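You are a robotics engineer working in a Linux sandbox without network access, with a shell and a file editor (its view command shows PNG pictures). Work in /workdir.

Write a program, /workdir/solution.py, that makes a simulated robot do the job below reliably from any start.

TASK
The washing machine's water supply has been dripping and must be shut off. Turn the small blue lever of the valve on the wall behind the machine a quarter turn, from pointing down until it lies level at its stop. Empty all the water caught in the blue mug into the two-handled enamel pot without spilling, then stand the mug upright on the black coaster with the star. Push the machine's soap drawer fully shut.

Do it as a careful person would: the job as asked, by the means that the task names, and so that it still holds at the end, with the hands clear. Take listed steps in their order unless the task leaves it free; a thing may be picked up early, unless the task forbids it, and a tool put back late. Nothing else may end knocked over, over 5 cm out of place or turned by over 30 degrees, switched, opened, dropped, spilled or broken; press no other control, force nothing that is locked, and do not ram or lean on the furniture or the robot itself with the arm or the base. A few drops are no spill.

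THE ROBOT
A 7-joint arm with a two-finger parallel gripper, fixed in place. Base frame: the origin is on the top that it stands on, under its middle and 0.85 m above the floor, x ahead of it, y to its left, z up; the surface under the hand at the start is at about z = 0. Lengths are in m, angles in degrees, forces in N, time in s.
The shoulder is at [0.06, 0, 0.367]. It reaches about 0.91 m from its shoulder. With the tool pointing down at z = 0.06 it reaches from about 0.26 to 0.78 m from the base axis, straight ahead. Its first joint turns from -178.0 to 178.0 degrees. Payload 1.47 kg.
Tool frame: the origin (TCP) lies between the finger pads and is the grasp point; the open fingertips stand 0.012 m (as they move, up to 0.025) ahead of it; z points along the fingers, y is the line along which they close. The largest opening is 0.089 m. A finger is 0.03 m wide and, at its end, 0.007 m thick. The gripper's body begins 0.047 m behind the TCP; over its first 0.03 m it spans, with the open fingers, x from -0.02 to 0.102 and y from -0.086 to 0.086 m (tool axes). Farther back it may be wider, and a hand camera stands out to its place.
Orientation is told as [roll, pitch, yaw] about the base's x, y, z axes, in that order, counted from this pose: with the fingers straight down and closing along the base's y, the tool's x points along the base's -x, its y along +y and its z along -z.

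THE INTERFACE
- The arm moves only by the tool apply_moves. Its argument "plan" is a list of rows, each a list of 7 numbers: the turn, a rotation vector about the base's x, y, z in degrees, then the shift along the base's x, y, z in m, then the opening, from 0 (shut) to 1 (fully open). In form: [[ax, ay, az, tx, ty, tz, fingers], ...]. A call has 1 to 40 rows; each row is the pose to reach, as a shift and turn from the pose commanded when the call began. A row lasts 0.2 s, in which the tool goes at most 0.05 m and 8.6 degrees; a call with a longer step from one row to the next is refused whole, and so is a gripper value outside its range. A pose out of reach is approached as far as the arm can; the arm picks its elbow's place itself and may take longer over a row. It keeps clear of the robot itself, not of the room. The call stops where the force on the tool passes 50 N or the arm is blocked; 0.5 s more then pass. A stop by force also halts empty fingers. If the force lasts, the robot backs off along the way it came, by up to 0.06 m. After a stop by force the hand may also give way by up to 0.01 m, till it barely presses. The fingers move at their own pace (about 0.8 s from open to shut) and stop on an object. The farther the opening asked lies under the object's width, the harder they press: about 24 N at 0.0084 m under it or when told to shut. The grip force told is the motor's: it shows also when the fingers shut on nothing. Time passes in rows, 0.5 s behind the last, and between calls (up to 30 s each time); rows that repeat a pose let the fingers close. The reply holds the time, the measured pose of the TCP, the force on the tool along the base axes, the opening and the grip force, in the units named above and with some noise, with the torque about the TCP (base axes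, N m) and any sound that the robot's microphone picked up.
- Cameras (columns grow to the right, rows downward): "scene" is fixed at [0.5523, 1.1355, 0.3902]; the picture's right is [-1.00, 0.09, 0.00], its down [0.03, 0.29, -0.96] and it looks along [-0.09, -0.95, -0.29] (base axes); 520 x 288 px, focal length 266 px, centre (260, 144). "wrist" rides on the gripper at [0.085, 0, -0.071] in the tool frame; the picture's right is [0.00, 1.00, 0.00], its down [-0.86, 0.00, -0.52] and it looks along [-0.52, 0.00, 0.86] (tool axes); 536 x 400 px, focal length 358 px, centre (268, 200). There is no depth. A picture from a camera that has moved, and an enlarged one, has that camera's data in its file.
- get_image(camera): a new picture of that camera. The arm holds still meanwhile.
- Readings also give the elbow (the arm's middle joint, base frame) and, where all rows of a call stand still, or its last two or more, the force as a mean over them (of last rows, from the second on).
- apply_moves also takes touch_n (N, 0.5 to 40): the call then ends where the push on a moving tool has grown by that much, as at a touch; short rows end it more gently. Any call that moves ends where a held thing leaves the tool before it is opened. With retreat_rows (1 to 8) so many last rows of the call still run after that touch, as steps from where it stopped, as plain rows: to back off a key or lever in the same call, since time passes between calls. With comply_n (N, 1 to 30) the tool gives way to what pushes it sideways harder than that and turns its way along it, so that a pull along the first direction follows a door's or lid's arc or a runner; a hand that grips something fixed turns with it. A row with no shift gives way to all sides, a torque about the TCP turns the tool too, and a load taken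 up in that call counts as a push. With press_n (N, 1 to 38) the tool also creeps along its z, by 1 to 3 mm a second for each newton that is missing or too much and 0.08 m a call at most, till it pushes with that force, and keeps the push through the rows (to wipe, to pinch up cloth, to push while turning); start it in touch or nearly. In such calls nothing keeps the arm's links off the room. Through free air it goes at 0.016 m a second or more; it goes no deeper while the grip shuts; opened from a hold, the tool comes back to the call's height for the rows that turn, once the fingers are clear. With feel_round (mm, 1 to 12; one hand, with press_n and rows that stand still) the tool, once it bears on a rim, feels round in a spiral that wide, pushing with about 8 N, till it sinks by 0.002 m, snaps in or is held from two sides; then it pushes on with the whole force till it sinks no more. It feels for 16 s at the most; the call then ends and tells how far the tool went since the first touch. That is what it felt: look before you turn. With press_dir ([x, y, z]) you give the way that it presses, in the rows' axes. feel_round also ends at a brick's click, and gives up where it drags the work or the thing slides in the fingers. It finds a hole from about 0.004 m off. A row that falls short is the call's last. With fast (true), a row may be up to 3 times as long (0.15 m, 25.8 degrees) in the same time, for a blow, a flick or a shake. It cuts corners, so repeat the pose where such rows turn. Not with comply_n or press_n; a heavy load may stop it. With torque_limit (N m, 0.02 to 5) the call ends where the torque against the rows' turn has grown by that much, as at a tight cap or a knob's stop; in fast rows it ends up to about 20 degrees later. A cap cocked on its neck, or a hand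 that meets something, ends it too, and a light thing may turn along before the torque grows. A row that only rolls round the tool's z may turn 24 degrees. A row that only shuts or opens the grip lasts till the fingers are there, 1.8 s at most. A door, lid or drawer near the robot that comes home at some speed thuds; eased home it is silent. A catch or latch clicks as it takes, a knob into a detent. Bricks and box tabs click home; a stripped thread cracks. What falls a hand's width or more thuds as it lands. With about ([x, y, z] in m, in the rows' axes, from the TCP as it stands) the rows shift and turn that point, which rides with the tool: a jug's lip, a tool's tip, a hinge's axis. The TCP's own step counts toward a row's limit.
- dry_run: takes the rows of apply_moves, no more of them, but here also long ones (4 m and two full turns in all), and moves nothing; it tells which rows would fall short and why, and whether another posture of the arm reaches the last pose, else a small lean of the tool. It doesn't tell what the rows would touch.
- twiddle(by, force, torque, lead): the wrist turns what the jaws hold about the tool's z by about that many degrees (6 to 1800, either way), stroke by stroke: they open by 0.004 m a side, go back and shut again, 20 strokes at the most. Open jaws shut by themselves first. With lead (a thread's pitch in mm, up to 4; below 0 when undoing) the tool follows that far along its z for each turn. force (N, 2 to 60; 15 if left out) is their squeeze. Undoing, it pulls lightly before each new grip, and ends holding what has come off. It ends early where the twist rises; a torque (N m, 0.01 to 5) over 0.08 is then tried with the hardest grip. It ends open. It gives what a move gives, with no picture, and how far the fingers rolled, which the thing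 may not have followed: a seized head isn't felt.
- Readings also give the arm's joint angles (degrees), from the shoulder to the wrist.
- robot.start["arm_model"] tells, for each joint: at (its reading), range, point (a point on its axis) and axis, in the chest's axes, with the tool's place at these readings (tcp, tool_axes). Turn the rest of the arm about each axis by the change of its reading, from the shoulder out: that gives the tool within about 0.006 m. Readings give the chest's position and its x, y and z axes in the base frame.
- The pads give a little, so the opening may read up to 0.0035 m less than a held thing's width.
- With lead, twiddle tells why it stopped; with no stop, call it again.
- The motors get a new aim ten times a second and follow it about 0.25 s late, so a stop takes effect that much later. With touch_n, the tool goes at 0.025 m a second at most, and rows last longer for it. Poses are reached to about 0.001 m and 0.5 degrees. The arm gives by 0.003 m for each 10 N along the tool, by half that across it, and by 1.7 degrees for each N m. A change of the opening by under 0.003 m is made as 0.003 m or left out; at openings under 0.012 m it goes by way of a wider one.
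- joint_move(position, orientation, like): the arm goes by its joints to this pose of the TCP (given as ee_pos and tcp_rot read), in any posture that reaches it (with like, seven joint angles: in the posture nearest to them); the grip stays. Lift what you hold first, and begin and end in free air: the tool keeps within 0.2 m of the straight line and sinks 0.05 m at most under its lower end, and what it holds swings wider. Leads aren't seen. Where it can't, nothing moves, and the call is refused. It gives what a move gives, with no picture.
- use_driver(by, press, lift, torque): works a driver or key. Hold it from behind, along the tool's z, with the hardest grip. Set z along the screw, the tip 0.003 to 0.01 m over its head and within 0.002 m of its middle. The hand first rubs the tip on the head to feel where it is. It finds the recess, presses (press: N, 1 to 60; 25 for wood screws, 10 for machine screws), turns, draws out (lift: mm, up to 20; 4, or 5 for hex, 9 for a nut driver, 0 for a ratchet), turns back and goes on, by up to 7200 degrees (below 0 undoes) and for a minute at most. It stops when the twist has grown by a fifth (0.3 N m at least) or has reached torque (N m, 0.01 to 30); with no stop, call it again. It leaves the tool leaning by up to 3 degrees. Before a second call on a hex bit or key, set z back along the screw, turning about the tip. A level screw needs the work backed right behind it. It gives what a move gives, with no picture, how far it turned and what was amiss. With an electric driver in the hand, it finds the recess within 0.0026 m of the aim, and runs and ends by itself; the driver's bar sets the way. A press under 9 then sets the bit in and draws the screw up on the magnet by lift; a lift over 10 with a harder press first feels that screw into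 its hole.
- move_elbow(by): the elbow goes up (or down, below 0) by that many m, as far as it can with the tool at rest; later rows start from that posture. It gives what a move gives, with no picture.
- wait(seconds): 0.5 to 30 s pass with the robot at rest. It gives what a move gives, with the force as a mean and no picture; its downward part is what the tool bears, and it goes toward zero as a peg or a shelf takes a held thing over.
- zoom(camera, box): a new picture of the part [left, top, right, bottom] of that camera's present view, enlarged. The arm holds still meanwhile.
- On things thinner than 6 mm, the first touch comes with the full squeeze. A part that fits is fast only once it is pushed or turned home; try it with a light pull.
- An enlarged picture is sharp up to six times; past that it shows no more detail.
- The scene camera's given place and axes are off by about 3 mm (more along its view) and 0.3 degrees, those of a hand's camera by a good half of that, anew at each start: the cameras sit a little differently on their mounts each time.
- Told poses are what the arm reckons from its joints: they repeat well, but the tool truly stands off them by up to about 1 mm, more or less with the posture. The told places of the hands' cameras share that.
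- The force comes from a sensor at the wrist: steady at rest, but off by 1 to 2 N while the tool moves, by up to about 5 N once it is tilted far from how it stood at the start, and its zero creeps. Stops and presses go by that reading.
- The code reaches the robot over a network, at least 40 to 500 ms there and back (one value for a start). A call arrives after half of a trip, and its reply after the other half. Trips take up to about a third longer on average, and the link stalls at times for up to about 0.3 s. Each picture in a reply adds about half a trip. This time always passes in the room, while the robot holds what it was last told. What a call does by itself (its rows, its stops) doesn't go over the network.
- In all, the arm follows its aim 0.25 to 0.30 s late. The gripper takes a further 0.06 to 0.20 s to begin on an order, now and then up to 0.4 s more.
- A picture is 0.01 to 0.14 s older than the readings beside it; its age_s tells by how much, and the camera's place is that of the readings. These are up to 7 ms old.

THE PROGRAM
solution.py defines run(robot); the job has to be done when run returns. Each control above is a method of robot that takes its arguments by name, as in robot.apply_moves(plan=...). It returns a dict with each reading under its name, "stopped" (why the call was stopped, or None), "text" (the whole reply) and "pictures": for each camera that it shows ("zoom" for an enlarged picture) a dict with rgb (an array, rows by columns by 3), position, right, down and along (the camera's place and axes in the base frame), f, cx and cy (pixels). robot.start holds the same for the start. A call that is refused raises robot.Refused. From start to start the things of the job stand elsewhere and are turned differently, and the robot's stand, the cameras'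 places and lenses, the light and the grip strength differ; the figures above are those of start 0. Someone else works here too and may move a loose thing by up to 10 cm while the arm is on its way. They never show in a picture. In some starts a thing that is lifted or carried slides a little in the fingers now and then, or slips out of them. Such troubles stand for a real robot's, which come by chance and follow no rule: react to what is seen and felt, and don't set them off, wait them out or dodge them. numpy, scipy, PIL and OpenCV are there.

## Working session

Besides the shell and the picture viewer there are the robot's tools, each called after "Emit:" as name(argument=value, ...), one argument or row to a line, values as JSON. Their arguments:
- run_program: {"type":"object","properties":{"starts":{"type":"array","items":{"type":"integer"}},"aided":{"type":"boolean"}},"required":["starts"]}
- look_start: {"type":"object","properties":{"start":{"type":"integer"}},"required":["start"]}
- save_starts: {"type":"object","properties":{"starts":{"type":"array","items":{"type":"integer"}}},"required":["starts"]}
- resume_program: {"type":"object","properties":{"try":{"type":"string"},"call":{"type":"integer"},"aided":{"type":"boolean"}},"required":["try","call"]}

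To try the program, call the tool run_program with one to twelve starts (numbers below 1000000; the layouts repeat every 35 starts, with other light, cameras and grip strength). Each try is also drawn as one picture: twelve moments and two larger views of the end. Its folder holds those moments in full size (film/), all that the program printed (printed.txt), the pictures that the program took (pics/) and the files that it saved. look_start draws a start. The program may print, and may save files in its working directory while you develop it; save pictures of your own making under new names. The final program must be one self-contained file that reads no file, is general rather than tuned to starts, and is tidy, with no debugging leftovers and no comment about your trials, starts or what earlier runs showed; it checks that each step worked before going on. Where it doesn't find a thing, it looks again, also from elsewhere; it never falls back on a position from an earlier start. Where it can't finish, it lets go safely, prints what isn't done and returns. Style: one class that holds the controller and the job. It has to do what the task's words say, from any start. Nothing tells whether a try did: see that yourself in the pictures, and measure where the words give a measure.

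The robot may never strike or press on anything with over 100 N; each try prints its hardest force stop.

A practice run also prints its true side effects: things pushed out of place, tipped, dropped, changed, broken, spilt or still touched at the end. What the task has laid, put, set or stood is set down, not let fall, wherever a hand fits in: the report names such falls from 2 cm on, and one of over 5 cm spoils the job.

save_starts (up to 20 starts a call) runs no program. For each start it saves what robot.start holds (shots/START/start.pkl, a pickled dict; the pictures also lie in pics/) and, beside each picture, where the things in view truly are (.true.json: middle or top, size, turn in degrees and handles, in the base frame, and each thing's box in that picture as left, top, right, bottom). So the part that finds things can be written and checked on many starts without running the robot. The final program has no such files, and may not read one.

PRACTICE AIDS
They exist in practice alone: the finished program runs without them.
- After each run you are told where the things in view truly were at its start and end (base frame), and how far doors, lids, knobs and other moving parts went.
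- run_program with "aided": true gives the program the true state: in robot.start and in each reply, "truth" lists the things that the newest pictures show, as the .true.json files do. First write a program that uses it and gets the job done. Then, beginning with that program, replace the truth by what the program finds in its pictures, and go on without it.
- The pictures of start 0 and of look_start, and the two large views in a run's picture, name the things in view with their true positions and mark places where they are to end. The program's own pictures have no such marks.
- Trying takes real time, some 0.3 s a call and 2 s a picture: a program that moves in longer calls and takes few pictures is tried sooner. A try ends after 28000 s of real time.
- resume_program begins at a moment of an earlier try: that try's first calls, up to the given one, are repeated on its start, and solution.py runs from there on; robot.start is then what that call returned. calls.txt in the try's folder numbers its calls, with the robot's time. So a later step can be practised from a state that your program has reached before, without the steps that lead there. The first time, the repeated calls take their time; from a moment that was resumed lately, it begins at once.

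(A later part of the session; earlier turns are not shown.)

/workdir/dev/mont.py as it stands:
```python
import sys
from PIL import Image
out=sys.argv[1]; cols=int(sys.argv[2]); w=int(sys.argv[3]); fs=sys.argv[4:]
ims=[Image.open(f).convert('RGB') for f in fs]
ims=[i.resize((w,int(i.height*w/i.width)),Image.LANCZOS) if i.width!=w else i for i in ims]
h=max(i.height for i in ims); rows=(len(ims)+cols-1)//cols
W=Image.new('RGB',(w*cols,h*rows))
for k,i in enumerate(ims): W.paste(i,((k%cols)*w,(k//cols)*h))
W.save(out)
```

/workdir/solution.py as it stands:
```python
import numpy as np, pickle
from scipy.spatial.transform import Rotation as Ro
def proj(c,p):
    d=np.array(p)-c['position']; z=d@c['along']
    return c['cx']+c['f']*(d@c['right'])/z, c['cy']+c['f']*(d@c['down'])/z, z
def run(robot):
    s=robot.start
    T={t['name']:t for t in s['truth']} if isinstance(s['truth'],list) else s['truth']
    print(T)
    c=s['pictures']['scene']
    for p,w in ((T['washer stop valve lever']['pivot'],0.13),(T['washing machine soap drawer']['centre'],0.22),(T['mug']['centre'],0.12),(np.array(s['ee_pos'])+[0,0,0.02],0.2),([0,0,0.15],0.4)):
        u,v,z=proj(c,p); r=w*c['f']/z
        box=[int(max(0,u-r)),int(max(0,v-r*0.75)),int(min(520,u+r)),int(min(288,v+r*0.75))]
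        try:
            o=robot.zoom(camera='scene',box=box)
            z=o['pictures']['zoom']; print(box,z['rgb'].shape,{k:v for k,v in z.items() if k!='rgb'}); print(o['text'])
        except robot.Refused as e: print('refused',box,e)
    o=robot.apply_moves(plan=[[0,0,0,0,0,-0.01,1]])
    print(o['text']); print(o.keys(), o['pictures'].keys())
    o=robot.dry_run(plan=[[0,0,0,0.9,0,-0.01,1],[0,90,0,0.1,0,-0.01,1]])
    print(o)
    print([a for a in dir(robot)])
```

View /workdir/dev/m.png

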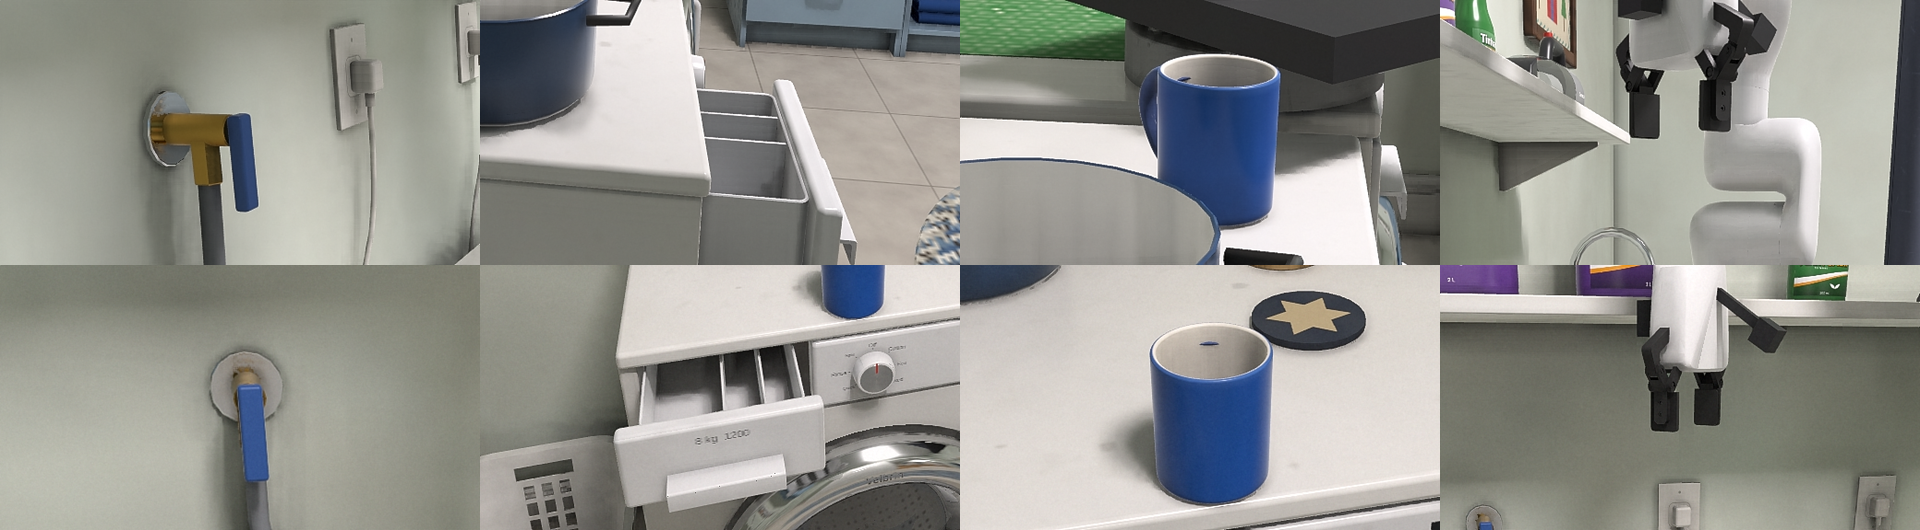

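```bash
cd /workdir; cat > dev/lib.py <<'E'
import pickle, json, numpy as np, cv2
from PIL import Image
def load(s):
    d=pickle.load(open(f'/workdir/shots/{s}/start.pkl','rb'))
    T={}
    for c in ('scene','wrist'):
        for t in json.load(open(f'/workdir/shots/{s}/pics/000_{c}.true.json'))['things']:
            T.setdefault(t['name'],t)
    return d,T
def room(T):
    n=np.array(T['washing machine soap drawer']['axis']); n/=np.linalg.norm(n)
    u=np.array([n[1],-n[0],0]); o=np.array(T['washer stop valve lever']['pivot']); o[2]=0
    return o,np.c_[u,n,[0,0,1]]
def proj(c,P):
    d=np.asarray(P,float)-c['position']; z=d@c['along']
    return np.stack([c['cx']+c['f']*(d@c['right'])/z, c['cy']+c['f']*(d@c['down'])/z],-1)
def ray(c,uv):
    uv=np.asarray(uv,float)
    return c['along']+((uv[...,0]-c['cx'])/c['f'])[...,None]*c['right']+((uv[...,1]-c['cy'])/c['f'])[...,None]*c['down']
def onz(c,uv,z):
    r=ray(c,uv); return c['position']+r*((z-c['position'][2])/r[...,2])[...,None]
def pic(path):
    c=json.load(open(path+'.json')); c={k:(np.array(v) if isinstance(v,list) else v) for k,v in c.items()}
    c['rgb']=np.array(Image.open(path+'.png').convert('RGB')); return c
def boxlines(lo,hi):
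    L=[]
    for a in range(3):
        b,c=[i for i in range(3) if i!=a]
        for vb in (lo[b],hi[b]):
            for vc in (lo[c],hi[c]):
                p=np.zeros((2,3)); p[:,b]=vb; p[:,c]=vc; p[:,a]=[lo[a],hi[a]]; L.append(p)
    return L
def draw(img,c,lines,k,col):
    for L in lines:
        P=L[0]+(L[1]-L[0])*np.linspace(0,1,20)[:,None]
        ok=(P-c['position'])@c['along']>0.05
        if ok.sum()<2: continue
        q=(proj(c,P[ok])*k*8).astype(np.int32)
        cv2.polylines(img,[q],False,col,1,cv2.LINE_AA,3)
E
cat > dev/wire.py <<'E'
from lib import *
import sys
k=2; tiles=[]
for s in map(int,sys.argv[1:]):
    d,T=load(s); o,R=room(T); c=d['pictures']['scene']
    img=cv2.resize(c['rgb'],None,fx=k,fy=k,interpolation=cv2.INTER_CUBIC)
    W=lambda L:[l@R.T+o for l in L]
    draw(img,c,W(boxlines([-0.43,-0.028,-0.02],[0.17,0.535,0])),k,(255,0,0))
    draw(img,c,W(boxlines([-0.87,-0.058,0.525],[0.16,0.162,0.55])),k,(255,0,0))
    draw(img,c,W(boxlines([-0.045,0.625,-0.125],[0.165,0.64,-0.028])),k,(255,0,255))
    draw(img,c,boxlines([-0.2,-0.13,0.065],[0.16,0.18,0.1]),k,(0,255,0))
    draw(img,c,[np.array([[-0.15,0.13,0.1],[-0.15,0.13,0.9]]),np.array([[0.06,0,0.1],[0.06,0,0.367]])],k,(255,255,0))
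    tiles.append(img)
while len(tiles)%2: tiles.append(tiles[-1]*0)
Image.fromarray(np.vstack([np.hstack(tiles[i:i+2]) for i in range(0,len(tiles),2)])).save('/workdir/dev/m.png')
E
cd dev; python3 wire.py 7 31 30 2
```

```text
(no output)
```

View /workdir/dev/m.png

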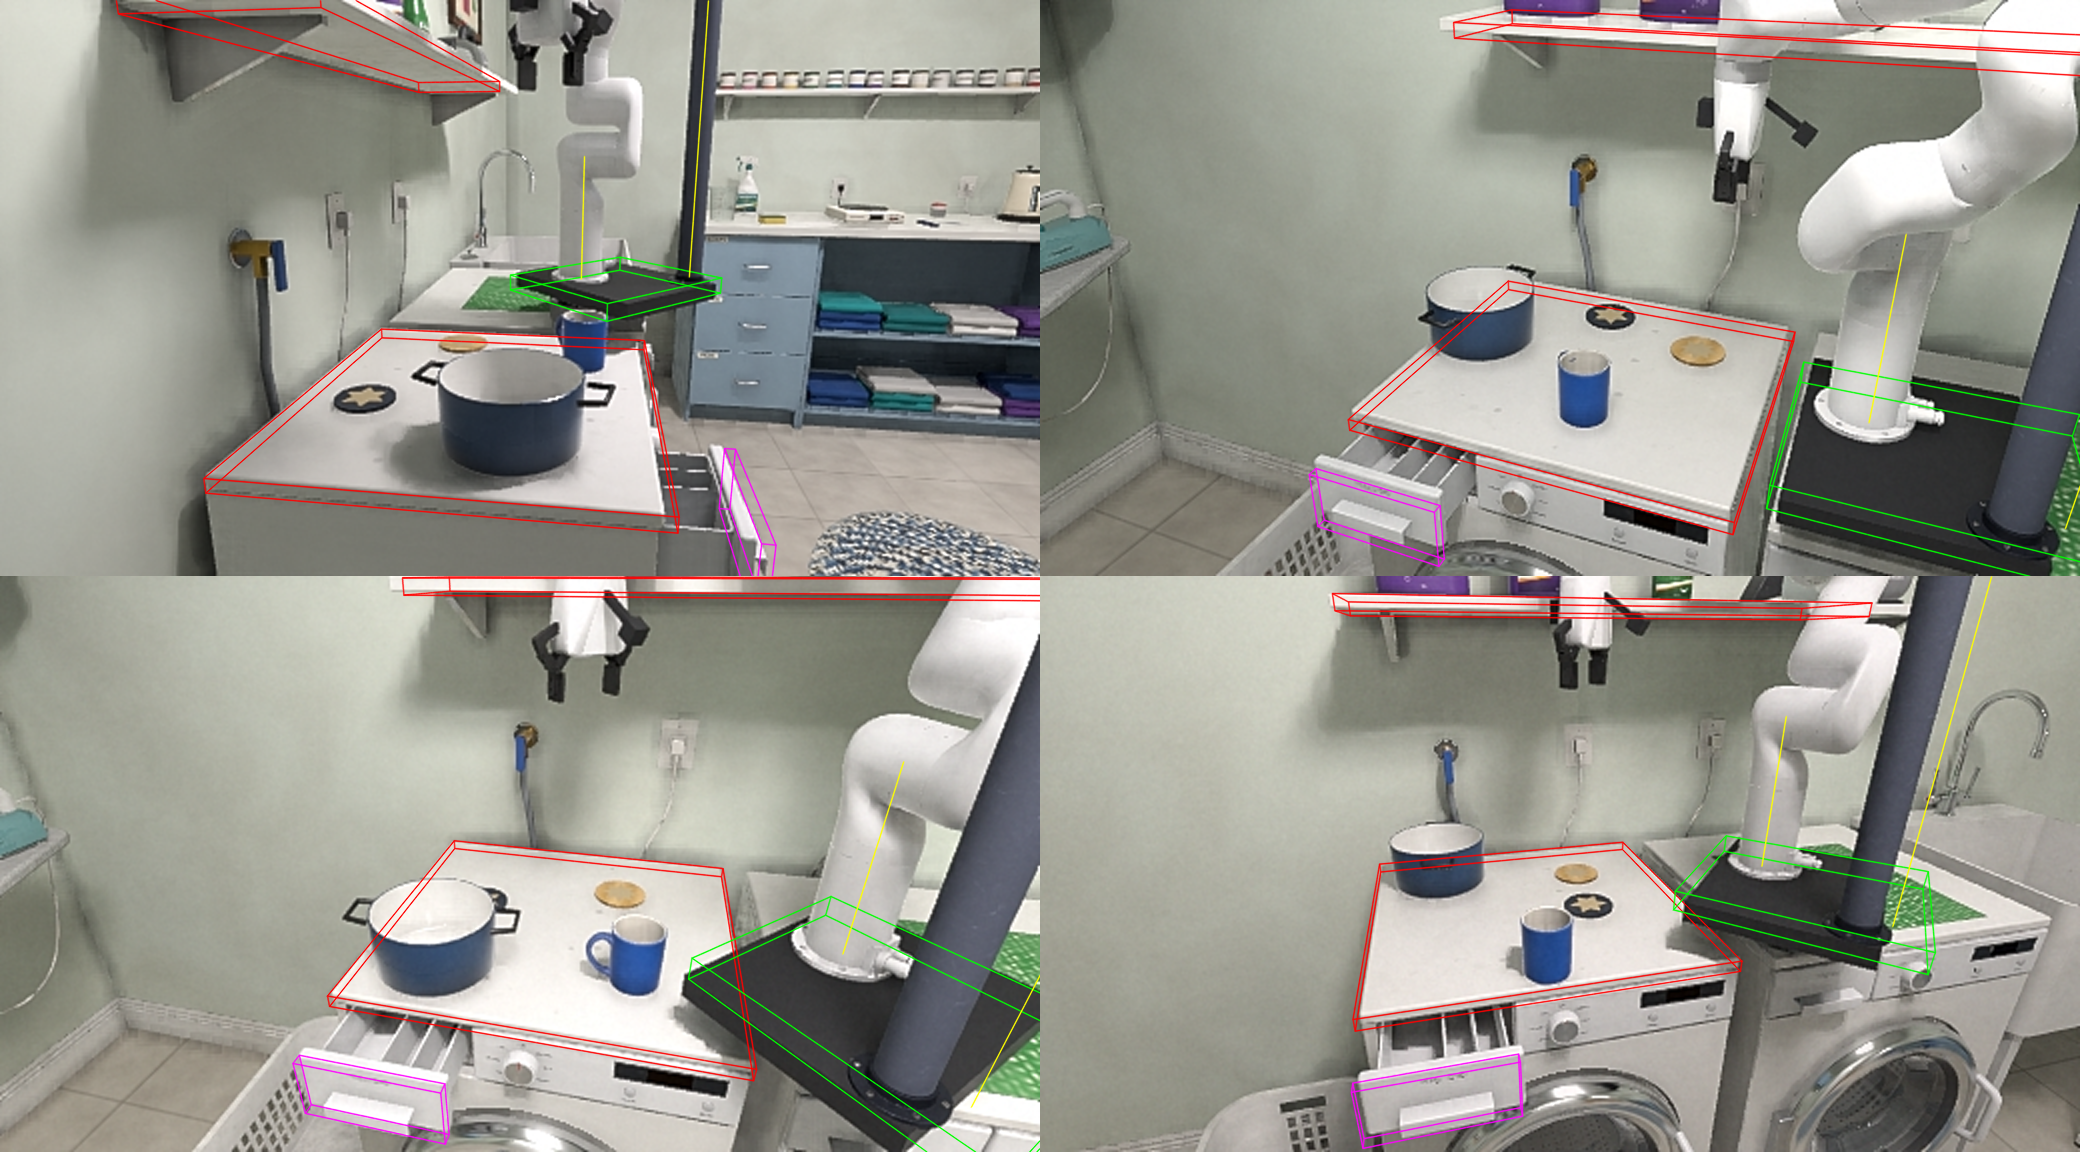

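```bash
cd /workdir/dev; cat > tri.py <<'E'
from lib import *
def tri(obs,inroom=False):
    A=np.zeros((3,3));b=np.zeros(3);rs=[]
    for s,u,v in obs:
        d,T=load(s);c=d['pictures']['scene'];r=ray(c,[u/2,v/2]);r/=np.linalg.norm(r);p=c['position']
        if inroom:
            o,R=room(T); p=(p-o)@R; r=r@R
        M=np.eye(3)-np.outer(r,r);A+=M;b+=M@p;rs.append((M,p))
    x=np.linalg.solve(A,b); return x.round(3),[round(float(np.linalg.norm(M@(x-p))),3) for M,p in rs]
print('pole base',tri([(31,970,520),(30,900,514),(2,822,349),(7,692,277)]))
print('pole up',tri([(30,1012,100),(2,878,10)]))
print('plate FL',tri([(30,685,399),(31,738,510),(2,638,322),(7,607,303)]))
print('plate FR',tri([(31,770,362),(7,512,275),(2,690,268)]))
d,T=load(2);c=d['pictures']['scene'];print(onz(c,np.array([[852,358],[638,322],[690,268]])/2,0.1))
d,T=load(30);c=d['pictures']['scene'];print(onz(c,np.array([[1035,445],[685,399],[920,575]])/2,0.1))
d,T=load(7);c=d['pictures']['scene'];print(onz(c,np.array([[720,285],[607,303],[512,275]])/2,0.1))
print('shelf corner',tri([(31,402,18),(2,286,18)],True))
print('bracket tip',tri([(31,500,68),(2,352,85),(30,482,60),(7,178,100)],True))
print('flange',tri([(31,543,168),(2,405,175),(30,527,160),(7,240,248)],True))
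print('drawer tl',tri([(31,272,458),(2,322,502),(30,300,470)],True))
print('drawer tr',tri([(31,402,492),(2,480,472),(30,445,497),(7,716,447)],True))
E
python3 tri.py; cd ..; python3 dev/mont.py dev/m.png 2 780 runs/004_start7/pics/005_zoom.png runs/004_start2/pics/005_zoom.png runs/004_start7/pics/004_zoom.png runs/004_start2/pics/004_zoom.png
```

```text
pole base (array([-0.103,  0.17 ,  0.112]), [0.016, 0.008, 0.009, 0.003])
pole up (array([-0.091,  0.263,  0.517]), [0.017, 0.017])
plate FL (array([0.152, 0.19 , 0.089]), [0.009, 0.013, 0.004, 0.017])
plate FR (array([ 0.15 , -0.136,  0.092]), [0.006, 0.005, 0.01])
[[-0.15011534  0.15537724  0.1       ]
 [ 0.14651947  0.20335885  0.1       ]
 [ 0.13894493 -0.08377206  0.1       ]]
[[-0.13150065 -0.06491714  0.1       ]
 [ 0.13837359  0.21477955  0.1       ]
 [-0.14894282  0.22118969  0.1       ]]
[[-0.1364251   0.22069993  0.1       ]
 [ 0.15902533  0.17881804  0.1       ]
 [ 0.15818029 -0.1248562   0.1       ]]
shelf corner (array([0.169, 0.178, 0.553]), [0.005, 0.005])
bracket tip (array([ 0.094, -0.05 ,  0.444]), [0.006, 0.006, 0.001, 0.001])
flange (array([ 0.003, -0.052,  0.253]), [0.01, 0.007, 0.004, 0.002])
drawer tl (array([0.148, 0.644, 0.004]), [0.004, 0.007, 0.005])
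drawer tr (array([-0.043,  0.613, -0.023]), [0.007, 0.007, 0.002, 0.003])
```

View /workdir/dev/m.png

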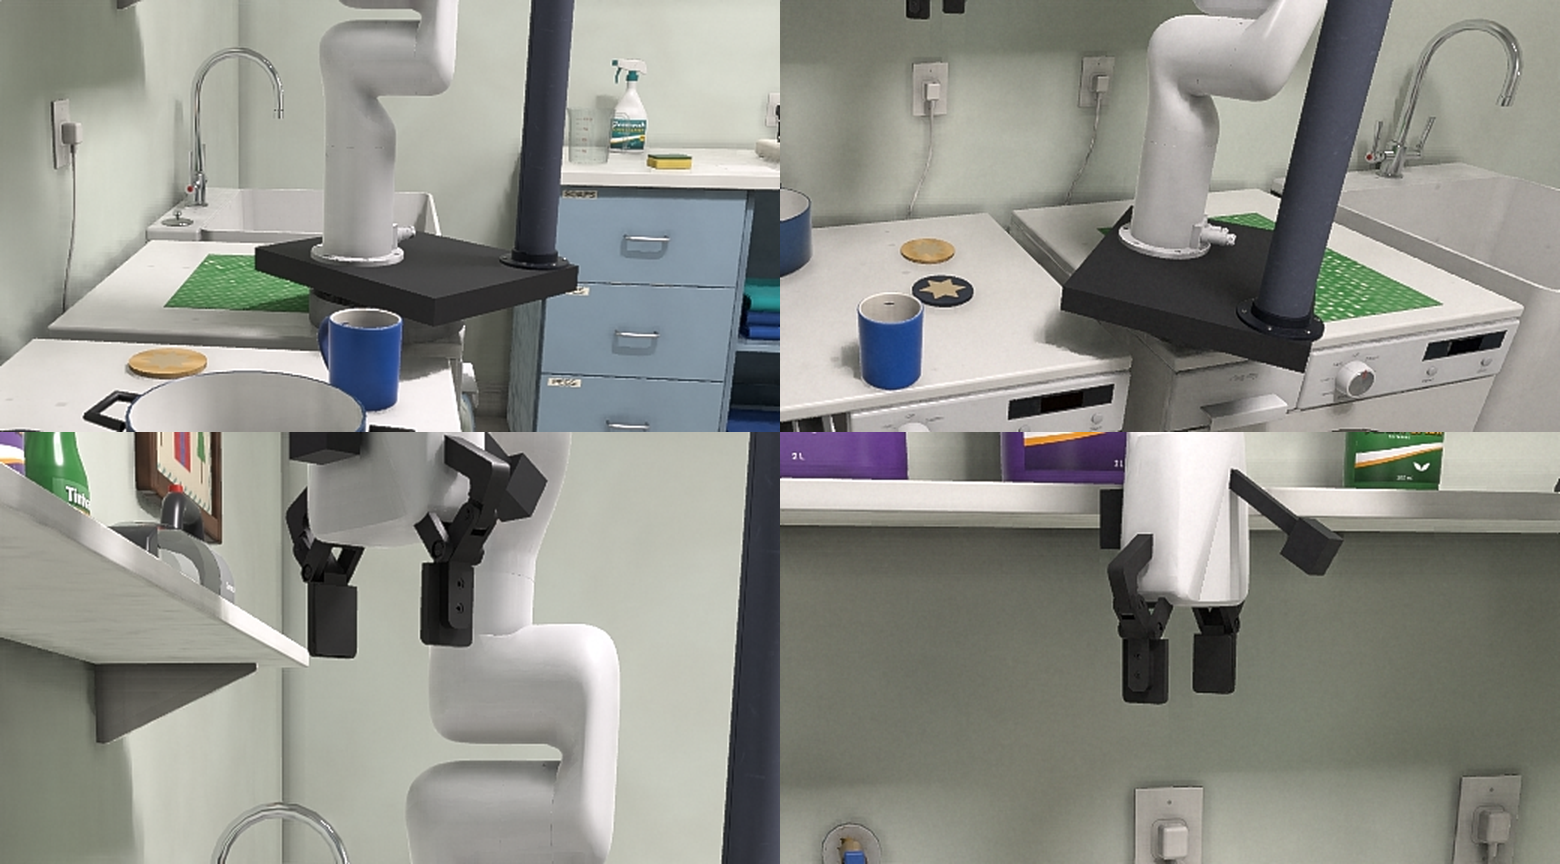

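```bash
cd /workdir; cat > dev/core0.py <<'E'
import numpy as np, pickle
from scipy.spatial.transform import Rotation as Ro
R0=np.diag([-1.,1,-1]); Z=np.array([0,0,1.])
def unit(v): v=np.asarray(v,float); return v/np.linalg.norm(v)
def rot(ax,deg): return Ro.from_rotvec(unit(ax)*np.radians(deg)).as_matrix()
def frame(z,x):
    z=unit(z); x=unit(x-z*(z@x)); return np.c_[x,np.cross(z,x),z]
class B:
    def __init__(s,robot):
        s.r=robot; s.o=robot.start; s.log=[]; s.g=1.0
        s.T={}
        for t in robot.start.get('truth',[]): s.T.setdefault(t['name'],t)
        s.note('start')
    def note(s,tag): s.log.append((tag,{k:v for k,v in s.o.items() if k not in('pictures','truth')}))
    @property
    def p(s): return np.array(s.o['ee_pos'])
    @property
    def R(s): return Ro.from_euler('xyz',s.o['tcp_rot'],degrees=True).as_matrix()@R0
    def go(s,p,R=None,g=None,step=0.04,ang=7,chunk=40,tag='',**kw):
        R=s.R if R is None else R; p=np.array(p,float)
        if g is not None: s.g=g
        p0,Ra=s.p,s.R; rv=Ro.from_matrix(R@Ra.T).as_rotvec(degrees=True)
        n=int(max(1,np.ceil(np.linalg.norm(p-p0)/step),np.ceil(np.linalg.norm(rv)/ang)))
        P=[(p0+(p-p0)*k/n,Ro.from_rotvec(rv*k/n,degrees=True).as_matrix()@Ra) for k in range(1,n+1)]
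        return s.path(P,chunk,tag,**kw)
    def path(s,P,chunk=40,tag='',**kw):
        for i in range(0,len(P),chunk):
            p0,Ra=s.p,s.R
            rows=[[*Ro.from_matrix(R@Ra.T).as_rotvec(degrees=True),*(p-p0),s.g] for p,R in P[i:i+chunk]]
            s.o=s.r.apply_moves(plan=[[float(x) for x in r] for r in rows],**kw); s.note(tag)
            if s.o['stopped']: print(tag,'STOP',s.o['stopped']); break
        return s.o
    def img(s,c='wrist'): return s.r.get_image(camera=c)['pictures'][c]
    def room(s):
        n=unit(s.T['washing machine soap drawer']['axis']); u=np.array([n[1],-n[0],0]); o=np.array(s.T['washer stop valve lever']['pivot']); 
        return o,u,n
    def save(s): pickle.dump(s.log,open('log.pkl','wb'))
E
cp dev/core0.py solution.py; cat >> solution.py <<'E'
def run(robot):
    b=B(robot); o,u,n=b.room(); o0=o*[1,1,0]
    try:
        b.go(o0-0.15*u+0.36*n+0.36*Z,chunk=2,tag='a'); b.img()
        b.go(o0-0.05*u+0.5*n+0.3*Z,chunk=2,tag='b'); b.img()
        b.go(o0-0.1*u+0.3*n+0.3*Z,frame(-Z-0.3*n,-n),chunk=2,tag='c'); b.img()
        b.go(o+0.15*n,frame(-n,Z),chunk=2,tag='d'); b.img()
        b.go(o+0.05*n,frame(-n,Z),chunk=2,tag='e'); b.img();b.img('scene')
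        b.go(o+0.05*n,rot(-n,90)@frame(-n,Z),chunk=2,tag='f'); b.img()
        b.go(o+0.15*n,frame(-n,Z),chunk=2,tag='g')
        b.go(o0-0.25*u+0.3*n+0.22*Z,frame(-Z*0.7-n,Z),chunk=2,tag='h'); b.img();b.img('scene')
        b.go(o0-0.1*u+0.3*n+0.25*Z,frame(-Z*0.7+u,Z),chunk=2,tag='i'); b.img();b.img('scene')
    finally: b.save()
    for t,l in b.log[::6]: print(t,l['joint angles'])
E
```

```text
(no output)
```

Emit:
run_program(
  starts=[7,1,11],
  aided=true,
)

```text
start 7: the program ran to its end; ended at 29 s after 33 calls; force stops 0; side effects: none; picture: runs/005_start7/film.png
truly, at the start (base frame, m): washer stop valve lever middle [0.722, 0.098, 0.226], turned to 0.0 degrees (shut 0.0, open 90.0); mug middle [0.243, 0.194, 0.048], turned -91.0 degrees; enamel dye pot middle [0.513, 0.359, 0.05], turned -56.0 degrees; powdered coaster middle [0.617, 0.116, 0.004], turned 85.0 degrees; washing machine soap drawer middle [0.376, 0.522, -0.08], slid to 0.1 (shut 0.0, open 0.2); laundry detergent middle [0.523, -0.014, 0.692], turned -135.0 degrees
truly, at the end (base frame, m): washer stop valve lever middle [0.722, 0.098, 0.226], turned to 0.0 degrees (shut 0.0, open 90.0); mug middle [0.243, 0.194, 0.048], turned -91.0 degrees; enamel dye pot middle [0.513, 0.359, 0.05], turned -56.0 degrees; powdered coaster middle [0.617, 0.116, 0.004], turned 85.0 degrees; washing machine soap drawer middle [0.376, 0.522, -0.08], slid to 0.1 (shut 0.0, open 0.2); washing machine plug middle [0.531, -0.149, 0.243], turned -135.0 degrees; powdered coaster middle [0.356, -0.016, 0.004], turned -45.0 degrees; washing machine cord middle [0.55, -0.134, 0.062]; laundry detergent middle [0.523, -0.014, 0.692], turned -135.0 degrees; washing machine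 program dial middle [0.255, 0.389, -0.073], turned to -0.0 degrees (shut 0.0, open 315.0)
truly, parts that move: washer stop valve lever turns from 0 (shut) to 90 (open) degrees: 0 at the start, 0 to 0 on the way, 0 at the end; washing machine soap drawer slides from 0 (shut) to 200 (open) mm: 100 at the start, 100 to 100 on the way, 100 at the end; washing machine program dial turns from 0 (shut) to 315 (open) degrees: -0 at the start, -0 to -0 on the way, -0 at the end
c STOP stopped in row 2: the arm was blocked (forearm on something outside); the commanded pose is now the measured one
d STOP stopped in row 2: the arm was blocked (forearm on something outside); the commanded pose is now the measured one
e STOP stopped in row 2: the arm was blocked (forearm on something outside); the commanded pose is now the measured one
f STOP stopped in row 2: the arm was blocked (forearm on something outside); the commanded pose is now the measured one
g STOP stopped in row 2: the arm was blocked; the commanded pose is now the measured one
h STOP stopped in row 2: the arm was blocked (forearm on something outside); the commanded pose is now the measured one
i STOP stopped in row 2: the arm was blocked (forearm on something outside); the commanded pose is now the measured one
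start [35.0, -5.4, 5.2, 98.1, 0.5, 87.3, -139.8]
c [40.0, 6.8, 15.2, 113.3, -2.5, 62.1, -137.1]
d [-25.4, 27.9, 85.3, 112.7, -37.2, 77.8, -175.3]
g [-5.8, 28.9, 56.0, 114.5, -86.0, 85.9, -151.1]

start 1: the program ran to its end; ended at 61 s after 55 calls; force stops 0; side effects: none; picture: runs/005_start1/film.png
truly, at the start (base frame, m): washer stop valve lever middle [0.58, -0.441, 0.226], turned to 0.0 degrees (shut 0.0, open 90.0); mug middle [0.305, 0.021, 0.048], turned -169.0 degrees; enamel dye pot middle [0.575, -0.038, 0.05], turned -167.0 degrees; powdered coaster middle [0.481, -0.371, 0.004], turned 25.0 degrees; washing machine soap drawer middle [0.636, 0.103, -0.08], slid to 0.1 (shut 0.0, open 0.2); laundry detergent middle [0.36, -0.38, 0.692], turned -180.0 degrees
truly, at the end (base frame, m): washer stop valve lever middle [0.58, -0.441, 0.226], turned to 0.0 degrees (shut 0.0, open 90.0); mug middle [0.305, 0.021, 0.048], turned -169.0 degrees; enamel dye pot middle [0.575, -0.038, 0.05], turned -167.0 degrees; powdered coaster middle [0.481, -0.371, 0.004], turned 25.0 degrees; washing machine soap drawer middle [0.636, 0.103, -0.08], slid to 0.1 (shut 0.0, open 0.2); powdered coaster middle [0.284, -0.3, 0.004], turned -90.0 degrees; washing machine plug middle [0.27, -0.481, 0.243], turned 180.0 degrees; washing machine program dial middle [0.455, 0.094, -0.073], turned to -0.0 degrees (shut 0.0, open 315.0); washing machine cord middle [0.294, -0.484, 0.062]
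truly, parts that move: washer stop valve lever turns from 0 (shut) to 90 (open) degrees: 0 at the start, 0 to 0 on the way, 0 at the end; washing machine soap drawer slides from 0 (shut) to 200 (open) mm: 100 at the start, 100 to 100 on the way, 100 at the end; washing machine program dial turns from 0 (shut) to 315 (open) degrees: -0 at the start, -0 to -0 on the way, -0 at the end
i STOP stopped in row 1: the arm was blocked (forearm on something outside); the commanded pose is now the measured one
start [-98.2, -70.6, 37.0, 125.6, 38.6, 114.9, 114.4]
c [-104.7, -74.3, 72.0, 113.1, 66.0, 99.8, 124.8]
c [-107.6, -66.3, 74.8, 126.1, 52.9, 73.9, 35.0]
d [-123.0, -114.5, 94.5, 111.5, 31.1, 36.0, 82.1]
f [-139.1, -109.5, 94.7, 106.9, 23.3, 23.3, 141.9]
g [-131.7, -105.6, 97.2, 110.7, 15.1, 26.4, 140.4]
h [-101.5, -74.3, 101.9, 143.7, -0.5, 25.2, 99.2]
i [-43.5, -20.2, 26.3, 160.0, -151.1, 16.5, 168.6]

start 11: the program crashed; ended at 13 s after 12 calls; force stops 0; side effects: pressed on soap shelf with the arm or base; picture: runs/005_start11/film.png
truly, at the start (base frame, m): washer stop valve lever middle [0.133, -0.758, 0.226], turned to 0.0 degrees (shut 0.0, open 90.0); mug middle [0.165, -0.234, 0.048], turned 99.0 degrees; enamel dye pot middle [0.436, -0.521, 0.05], turned -150.0 degrees; powdered coaster middle [0.152, -0.689, 0.004], turned -99.0 degrees; washing machine soap drawer middle [0.557, -0.412, -0.08], slid to 0.1 (shut 0.0, open 0.2)
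truly, at the end (base frame, m): washer stop valve lever middle [0.133, -0.758, 0.226], turned to 0.0 degrees (shut 0.0, open 90.0); mug middle [0.165, -0.234, 0.048], turned 99.0 degrees; enamel dye pot middle [0.436, -0.521, 0.05], turned -150.0 degrees; powdered coaster middle [0.152, -0.689, 0.004], turned -99.0 degrees; washing machine soap drawer middle [0.557, -0.412, -0.08], slid to 0.1 (shut 0.0, open 0.2)
truly, parts that move: washer stop valve lever turns from 0 (shut) to 90 (open) degrees: 0 at the start, 0 to 0 on the way, 0 at the end; washing machine soap drawer slides from 0 (shut) to 200 (open) mm: 100 at the start, 100 to 100 on the way, 100 at the end
a STOP stopped in row 2: the arm was blocked (upper arm on something outside); the commanded pose is now the measured one
b STOP stopped in row 2: the arm was blocked; the commanded pose is now the measured one
c STOP stopped in row 2: the arm was blocked (upper arm on something outside); the commanded pose is now the measured one
Traceback (most recent call last):
  File "solution.py", line 44, in run
    b.go(o+0.15*n,frame(-n,Z),chunk=2,tag='d'); b.img()
    ~~~~^^^^^^^^^^^^^^^^^^^^^^^^^^^^^^^^^^^^^^
  File "solution.py", line 25, in go
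    return s.path(P,chunk,tag,**kw)
           ~~~~~~^^^^^^^^^^^^^^^^^^
  File "solution.py", line 30, in path
    s.o=s.r.apply_moves(plan=[[float(x) for x in r] for r in rows],**kw); s.note(tag)
        ~~~~~~~~~~~~~~~^^^^^^^^^^^^^^^^^^^^^^^^^^^^^^^^^^^^^^^^^^^^^^^^^
Refused: row 1 steps farther than a row can; nothing moved
```

```bash
cd /workdir/dev; cat > kin.py <<'E'
import numpy as np, pickle
from scipy.spatial.transform import Rotation as Ro
d=pickle.load(open('/workdir/shots/0/start.pkl','rb')); M=d['arm_model']
def rod(a,t): return Ro.from_rotvec(a*t).as_matrix()
AX=np.array(M['axis']);AX/=np.linalg.norm(AX,axis=1)[:,None];PT=np.array(M['point'])+[0,0,0.367];AT=np.radians(M['at'])
TCP=np.array(M['tcp'])+[0,0,0.367];TR=np.array(M['tool_axes']).T
def fk(q):
    R=np.eye(3);t=np.zeros(3);P=[];A=[];F=[]
    for i in range(7):
        P.append(R@PT[i]+t);A.append(R@AX[i])
        r=rod(AX[i],q[i]-AT[i]);t=t+R@(PT[i]-r@PT[i]);R=R@r;F.append((R,t))
    return R@TCP+t,R@TR,np.array(P),np.array(A),F
def jac(q):
    p,R,P,A,_=fk(q);return np.vstack([np.cross(A,p-P).T,A.T]),p,R
if __name__=='__main__':
    np.set_printoptions(precision=3,suppress=True,linewidth=200)
    p,R,P,A,_=fk(np.zeros(7));print(p,R,P,A,sep='\n')
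    for run in ('005_start1','005_start7','005_start11'):
        L=pickle.load(open(f'/workdir/runs/{run}/log.pkl','rb'))
        for (t0,a),(t,b) in zip(L,L[1:]):
            if b['stopped']: break
            qa,qb=np.radians(a['joint angles']),np.radians(b['joint angles'])
            J,p,R=jac((qa+qb)/2);N=np.linalg.svd(J)[2][-1]; N*=np.sign(N[2])
            print(t,np.degrees(qb).round(0),'null %.1f'%np.degrees(N@(qb-qa)),'of %.1f'%np.degrees(np.linalg.norm(qb-qa)),N.round(2),'el',b['elbow'][2],'err %.4f'%np.linalg.norm(fk(qb)[0]-b['ee_pos']),'dt %.1f'%(b['clock']-a['clock']))
        print()
E
python3 kin.py
```

```text
[-0.041 -0.     1.249]
[[-1. -0. -0.]
 [ 0. -1. -0.]
 [-0. -0.  1.]]
[[ 0.06   0.     0.367]
 [ 0.06   0.     0.367]
 [ 0.06  -0.     0.66 ]
 [ 0.112  0.     0.66 ]
 [ 0.035 -0.     1.003]
 [ 0.035 -0.     1.003]
 [-0.041 -0.     1.1  ]]
[[ 0.  0.  1.]
 [ 0.  1.  0.]
 [-0. -0.  1.]
 [ 0.  1.  0.]
 [ 0. -0.  1.]
 [ 0.  1.  0.]
 [-0. -0.  1.]]
a [-102.  -70.   48.  126.   47.  108.  117.] null 0.1 of 16.0 [ 0.56  0.46  0.04  0.08 -0.28 -0.45  0.43] el 0.4982 err 0.0006 dt 1.1
a [-107.  -70.   59.  124.   55.  102.  119.] null -0.0 of 16.0 [ 0.45  0.55  0.09  0.07 -0.33 -0.5   0.35] el 0.4941 err 0.0005 dt 1.2
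b [-104.  -73.   64.  122.   61.  102.  127.] null 0.2 of 12.7 [ 0.36  0.59  0.16  0.06 -0.36 -0.53  0.28] el 0.475 err 0.0002 dt 1.7
b [-103.  -75.   69.  116.   67.  102.  136.] null -0.0 of 13.4 [ 0.29  0.6   0.23  0.05 -0.38 -0.55  0.23] el 0.4598 err 0.0006 dt 1.2
b [-103.  -75.   72.  112.   69.  101.  140.] null 0.8 of 6.5 [ 0.23  0.6   0.29  0.05 -0.41 -0.55  0.19] el 0.4579 err 0.0002 dt 1.1
c [-105.  -74.   72.  113.   66.  100.  125.] null -0.7 of 15.9 [ 0.21  0.6   0.3   0.05 -0.41 -0.54  0.19] el 0.4621 err 0.0005 dt 1.6
c [-105.  -73.   73.  114.   62.   97.  110.] null 0.8 of 16.0 [ 0.21  0.61  0.29  0.05 -0.41 -0.53  0.22] el 0.467 err 0.0006 dt 1.2
c [-106.  -72.   73.  115.   60.   94.   95.] null -0.7 of 15.1 [ 0.21  0.61  0.27  0.06 -0.42 -0.52  0.24] el 0.471 err 0.0004 dt 1.2
c [-107.  -72.   74.  117.   57.   91.   80.] null -0.7 of 15.7 [ 0.21  0.61  0.26  0.06 -0.43 -0.51  0.26] el 0.473 err 0.0004 dt 1.3
c [-107.  -70.   74.  120.   55.   85.   65.] null 0.8 of 16.4 [ 0.2   0.62  0.23  0.06 -0.44 -0.5   0.28] el 0.4811 err 0.0004 dt 1.2
c [-108.  -69.   74.  123.   54.   80.   50.] null -0.6 of 16.5 [ 0.2   0.62  0.2   0.06 -0.45 -0.49  0.29] el 0.4851 err 0.0005 dt 1.2
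c [-108.  -66.   75.  126.   53.   74.   35.] null 0.8 of 16.8 [ 0.2   0.62  0.17  0.06 -0.46 -0.48  0.31] el 0.4968 err 0.0006 dt 1.2
d [-109.  -75.   79.  126.   54.   66.   38.] null -0.8 of 13.5 [ 0.17  0.62  0.17  0.06 -0.49 -0.48  0.31] el 0.4499 err 0.0007 dt 1.6
d [-110.  -84.   84.  125.   54.   57.   42.] null 0.8 of 14.0 [ 0.11  0.6   0.2   0.06 -0.52 -0.46  0.31] el 0.4031 err 0.0006 dt 1.2
d [-113.  -95.   88.  123.   55.   49.   47.] null -0.9 of 15.1 [ 0.05  0.58  0.22  0.07 -0.55 -0.45  0.32] el 0.344 err 0.0007 dt 1.2
d [-116. -102.   92.  120.   48.   41.   59.] null 8.1 of 18.2 [ 0.01  0.55  0.22  0.07 -0.6  -0.4   0.35] el 0.3049 err 0.0007 dt 1.2
d [-120. -110.   95.  115.   37.   36.   73.] null 11.4 of 21.6 [-0.02  0.49  0.19  0.07 -0.67 -0.31  0.41] el 0.2639 err 0.0004 dt 1.4
d [-123. -114.   94.  112.   31.   36.   82.] null 5.7 of 12.7 [-0.03  0.45  0.18  0.07 -0.7  -0.24  0.45] el 0.2419 err 0.0005 dt 1.0
e [-134. -108.   96.  110.   19.   26.   89.] null 17.1 of 21.5 [-0.03  0.4   0.15  0.06 -0.74 -0.17  0.49] el 0.2731 err 0.0003 dt 1.8
e [-139. -106.   96.  108.   15.   22.   92.] null 5.3 of 8.8 [-0.03  0.34  0.12  0.04 -0.76 -0.1   0.52] el 0.281 err 0.0007 dt 1.0
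f [-139. -106.   96.  108.   16.   22.  106.] null 7.2 of 14.0 [-0.03  0.33  0.11  0.04 -0.77 -0.09  0.53] el 0.28 err 0.0004 dt 2.0
f [-139. -106.   96.  107.   15.   23.  120.] null 7.5 of 14.0 [-0.03  0.33  0.11  0.04 -0.77 -0.09  0.53] el 0.28 err 0.0007 dt 1.2
f [-139. -107.   96.  108.   18.   22.  132.] null 4.4 of 12.7 [-0.03  0.33  0.12  0.04 -0.77 -0.09  0.52] el 0.275 err 0.0009 dt 1.2
f [-139. -110.   95.  107.   23.   23.  142.] null -0.3 of 11.5 [-0.02  0.34  0.13  0.05 -0.76 -0.12  0.52] el 0.2648 err 0.0006 dt 1.2
f [-139. -112.   94.  107.   29.   24.  152.] null -0.4 of 11.9 [-0.01  0.36  0.15  0.06 -0.76 -0.15  0.5 ] el 0.253 err 0.0008 dt 1.2
f [-139. -115.   93.  106.   34.   26.  162.] null -0.4 of 12.2 [-0.01  0.37  0.17  0.07 -0.75 -0.19  0.48] el 0.2419 err 0.0006 dt 1.2
f [-139. -116.   92.  106.   36.   27.  168.] null -0.1 of 6.6 [ 0.    0.39  0.19  0.07 -0.74 -0.22  0.46] el 0.235 err 0.0005 dt 1.0
g [-136. -113.   94.  108.   30.   27.  158.] null 1.5 of 12.9 [-0.    0.39  0.18  0.07 -0.74 -0.21  0.47] el 0.2489 err 0.0004 dt 1.5
g [-134. -111.   95.  109.   26.   27.  148.] null -0.3 of 11.8 [-0.02  0.38  0.16  0.06 -0.75 -0.17  0.49] el 0.2571 err 0.0004 dt 1.2
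g [-132. -106.   97.  111.   15.   26.  140.] null 6.4 of 14.4 [-0.03  0.37  0.13  0.05 -0.75 -0.12  0.51] el 0.282 err 0.0004 dt 1.3
g [-130. -103.   98.  112.   10.   28.  131.] null -0.4 of 11.5 [-0.04  0.36  0.11  0.03 -0.76 -0.08  0.52] el 0.2929 err 0.0008 dt 1.3
g [-128. -100.   99.  112.    5.   29.  120.] null -0.4 of 12.4 [-0.05  0.37  0.11  0.02 -0.76 -0.05  0.52] el 0.306 err 0.0008 dt 1.1
g [-126.  -97.  100.  113.   -1.   30.  110.] null -0.4 of 12.5 [-0.06  0.37  0.11  0.01 -0.76 -0.01  0.52] el 0.3197 err 0.0003 dt 1.2
g [-125.  -96.  101.  113.   -3.   31.  105.] null -0.2 of 5.5 [-0.07  0.38  0.12 -0.   -0.75  0.01  0.52] el 0.3261 err 0.0004 dt 1.0
h [-114.  -85.  103.  130.   -2.   27.  103.] null 1.4 of 23.5 [-0.08  0.37  0.07 -0.01 -0.75  0.02  0.53] el 0.38 err 0.0007 dt 1.5
h [-102.  -74.  102.  144.   -0.   25.   99.] null 0.6 of 22.1 [ 0.08 -0.35  0.01  0.    0.75 -0.01 -0.55] el 0.4359 err 0.0005 dt 1.4
h [-86. -64.  97. 156.   2.  26.  96.] null 0.4 of 23.2 [ 0.06 -0.33  0.08 -0.    0.76  0.   -0.55] el 0.4892 err 0.0003 dt 1.2
h [-65. -57.  86. 168.   6.  33.  94.] null -0.1 of 28.1 [ 0.01 -0.34  0.19 -0.01  0.75  0.02 -0.54] el 0.528 err 0.0002 dt 1.4
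i [-49. -31.  52. 168. -62.  34. 131.] null -87.4 of 89.5 [-0.16 -0.35  0.33  0.05  0.69 -0.18 -0.48] el 0.6361 err 0.0004 dt 3.1
i [-56. -34.  50. 169. -84.  19. 137.] null 0.3 of 28.5 [-0.5  -0.37  0.51  0.05  0.37 -0.42 -0.22] el 0.627 err 0.0007 dt 1.2
i [ -56.  -29.   42.  164. -123.   15.  158.] null 2.1 of 46.2 [-0.6  -0.3   0.58 -0.05 -0.05 -0.4   0.22] el 0.6429 err 0.0002 dt 1.1
i [ -44.  -20.   26.  160. -151.   16.  169.] null -6.2 of 37.2 [-0.55 -0.12  0.62 -0.07 -0.24 -0.18  0.45] el 0.6579 err 0.0004 dt 1.2
i [ -18.  -15.   -2.  156. -175.   16.  175.] null -26.3 of 46.1 [-0.59 -0.03  0.67 -0.03 -0.21 -0.05  0.4 ] el 0.664 err 0.0003 dt 1.4

a [  35.  -12.    5.  114.    1.   78. -141.] null 0.2 of 20.2 [-0.73 -0.01  0.67 -0.    0.1   0.   -0.09] el 0.6652 err 0.0005 dt 1.2
a [  34.  -16.    4.  128.    1.   68. -142.] null 0.0 of 17.5 [-0.73 -0.01  0.65 -0.    0.17  0.   -0.15] el 0.6628 err 0.0006 dt 1.2
b [  37.   -8.    9.  124.    1.   64. -134.] null 0.1 of 14.4 [-0.72 -0.02  0.67 -0.    0.16  0.   -0.13] el 0.6641 err 0.0003 dt 1.4
b [  40.    2.   14.  117.   -1.   61. -126.] null 0.4 of 15.8 [-0.71 -0.01  0.7  -0.    0.04  0.   -0.03] el 0.658 err 0.0004 dt 1.1
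b [  42.    7.   15.  114.   -2.   60. -122.] null 0.4 of 7.7 [-0.7   0.01  0.71 -0.   -0.06  0.    0.05] el 0.6519 err 0.0004 dt 1.1
c [  40.    7.   15.  113.   -2.   62. -137.] null 0.3 of 15.5 [-0.69  0.02  0.72 -0.   -0.1   0.    0.07] el 0.6521 err 0.0002 dt 1.5
c [  38.    6.   15.  113.   -4.   64. -152.] null 0.2 of 14.9 [-0.69  0.02  0.72 -0.   -0.09  0.    0.07] el 0.653 err 0.0003 dt 1.1
c [  37.    6.   15.  113.   -6.   66. -165.] null 0.4 of 14.0 [-0.69  0.02  0.72 -0.   -0.09  0.01  0.07] el 0.6519 err 0.0009 dt 1.1
c [  -5.   10.   58.  114.  -15.   68. -174.] null 60.0 of 61.9 [-0.67  0.07  0.72 -0.01 -0.13  0.02  0.1 ] el 0.6508 err 0.0002 dt 1.4
c [ -26.   27.   85.  113.  -34.   76. -175.] null 39.8 of 42.7 [-0.41  0.42  0.58 -0.04 -0.42  0.17  0.32] el 0.626 err 0.0001 dt 1.1

a [  43.  -55.  -33.  132.  -27.   98. -161.] null 0.0 of 14.3 [-0.68  0.3   0.29  0.05  0.33 -0.23 -0.45] el 0.571 err 0.0003 dt 1.1
a [  47.  -64.  -42.  130.  -38.  103. -165.] null -11.5 of 18.4 [-0.63  0.4   0.16  0.06  0.32 -0.34 -0.45] el 0.53 err 0.0003 dt 1.1
```

```bash
cd /workdir; cp dev/core0.py solution.py; cat >> solution.py <<'E'
def run(robot):
    b=B(robot); o,u,n=b.room(); M=robot.start['arm_model']
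    AX=np.array(M['axis']);AX/=np.linalg.norm(AX,axis=1)[:,None];PT=np.array(M['point'])+[0,0,0.367];AT=np.radians(M['at'])
    TCP=np.array(M['tcp'])+[0,0,0.367];TR=np.array(M['tool_axes']).T
    def fk(q):
        R=np.eye(3);t=np.zeros(3)
        for i in range(7):
            r=Ro.from_rotvec(AX[i]*(np.radians(q[i])-AT[i])).as_matrix();t=t+R@(PT[i]-r@PT[i]);R=R@r
        return R@TCP+t,R@TR
    def jm(q):
        p,R=fk(q); t=b.o['clock']
        try:
            b.o=robot.joint_move(position=p.tolist(),orientation=Ro.from_matrix(R@R0).as_euler('xyz',degrees=True).tolist(),like=list(q)); b.note('jm')
            print(q,'->',b.o['joint angles'],b.o['stopped'],round(b.o['clock']-t,1),np.round(b.p-p,4))
        except robot.Refused as e: print(q,'refused',e); return
    def shot():
        b.o=robot.zoom(camera='scene',box=[150,0,470,177]); b.note('shot')
    q=np.array(robot.start['joint angles']).tolist(); print(q); shot()
    for q in ([70,10,0,110,0,60,-60],[70,30,0,110,0,30,0],[60,50,20,100,40,50,40],[40,60,60,100,80,60,90],[50,70,90,90,90,80,0]):
        jm(q); shot()
    print(b.o['text'])
    jm([50,70,90,90,-90,-80,-170]); shot()
    jm([90,50,0,90,0,40,0]); shot()
    b.save()
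E
```

```text
(no output)
```

Emit:
run_program(
  starts=[32],
  aided=true,
)

```text
start 32: the program crashed; ended at 0 s after 1 calls; force stops 0; side effects: none; picture: runs/006_start32/film.png
truly, at the start (base frame, m): washer stop valve lever middle [0.758, 0.133, 0.226], turned to 0.0 degrees (shut 0.0, open 90.0); mug middle [0.201, 0.196, 0.048], turned 173.0 degrees; enamel dye pot middle [0.402, 0.353, 0.05], turned -42.0 degrees; powdered coaster middle [0.706, 0.116, 0.004], turned -160.0 degrees; washing machine soap drawer middle [0.412, 0.557, -0.08], slid to 0.1 (shut 0.0, open 0.2)
truly, at the end (base frame, m): washer stop valve lever middle [0.758, 0.133, 0.226], turned to 0.0 degrees (shut 0.0, open 90.0); mug middle [0.201, 0.196, 0.048], turned 173.0 degrees; enamel dye pot middle [0.402, 0.353, 0.05], turned -42.0 degrees; powdered coaster middle [0.706, 0.116, 0.004], turned -160.0 degrees; washing machine soap drawer middle [0.412, 0.557, -0.08], slid to 0.1 (shut 0.0, open 0.2)
truly, parts that move: washer stop valve lever turns from 0 (shut) to 90 (open) degrees: 0 at the start, 0 to 0 on the way, 0 at the end; washing machine soap drawer slides from 0 (shut) to 200 (open) mm: 100 at the start, 100 to 100 on the way, 100 at the end
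[61.1, -18.0, 5.6, 125.3, 1.8, 72.6, -114.1]
Traceback (most recent call last):
  File "solution.py", line 57, in run
    jm(q); shot()
    ~~^^^
  File "solution.py", line 48, in jm
    p,R=fk(q); t=b.o['clock']
                 ~~~^^^^^^^^^
KeyError: 'clock'
```

```bash
cd /workdir; sed -i "s/b.o=robot.zoom(camera='scene',box=\[150,0,470,177\]); b.note('shot')/z=robot.zoom(camera='scene',box=[170,0,500,183]); b.note('shot')/" solution.py
```

```text
(no output)
```

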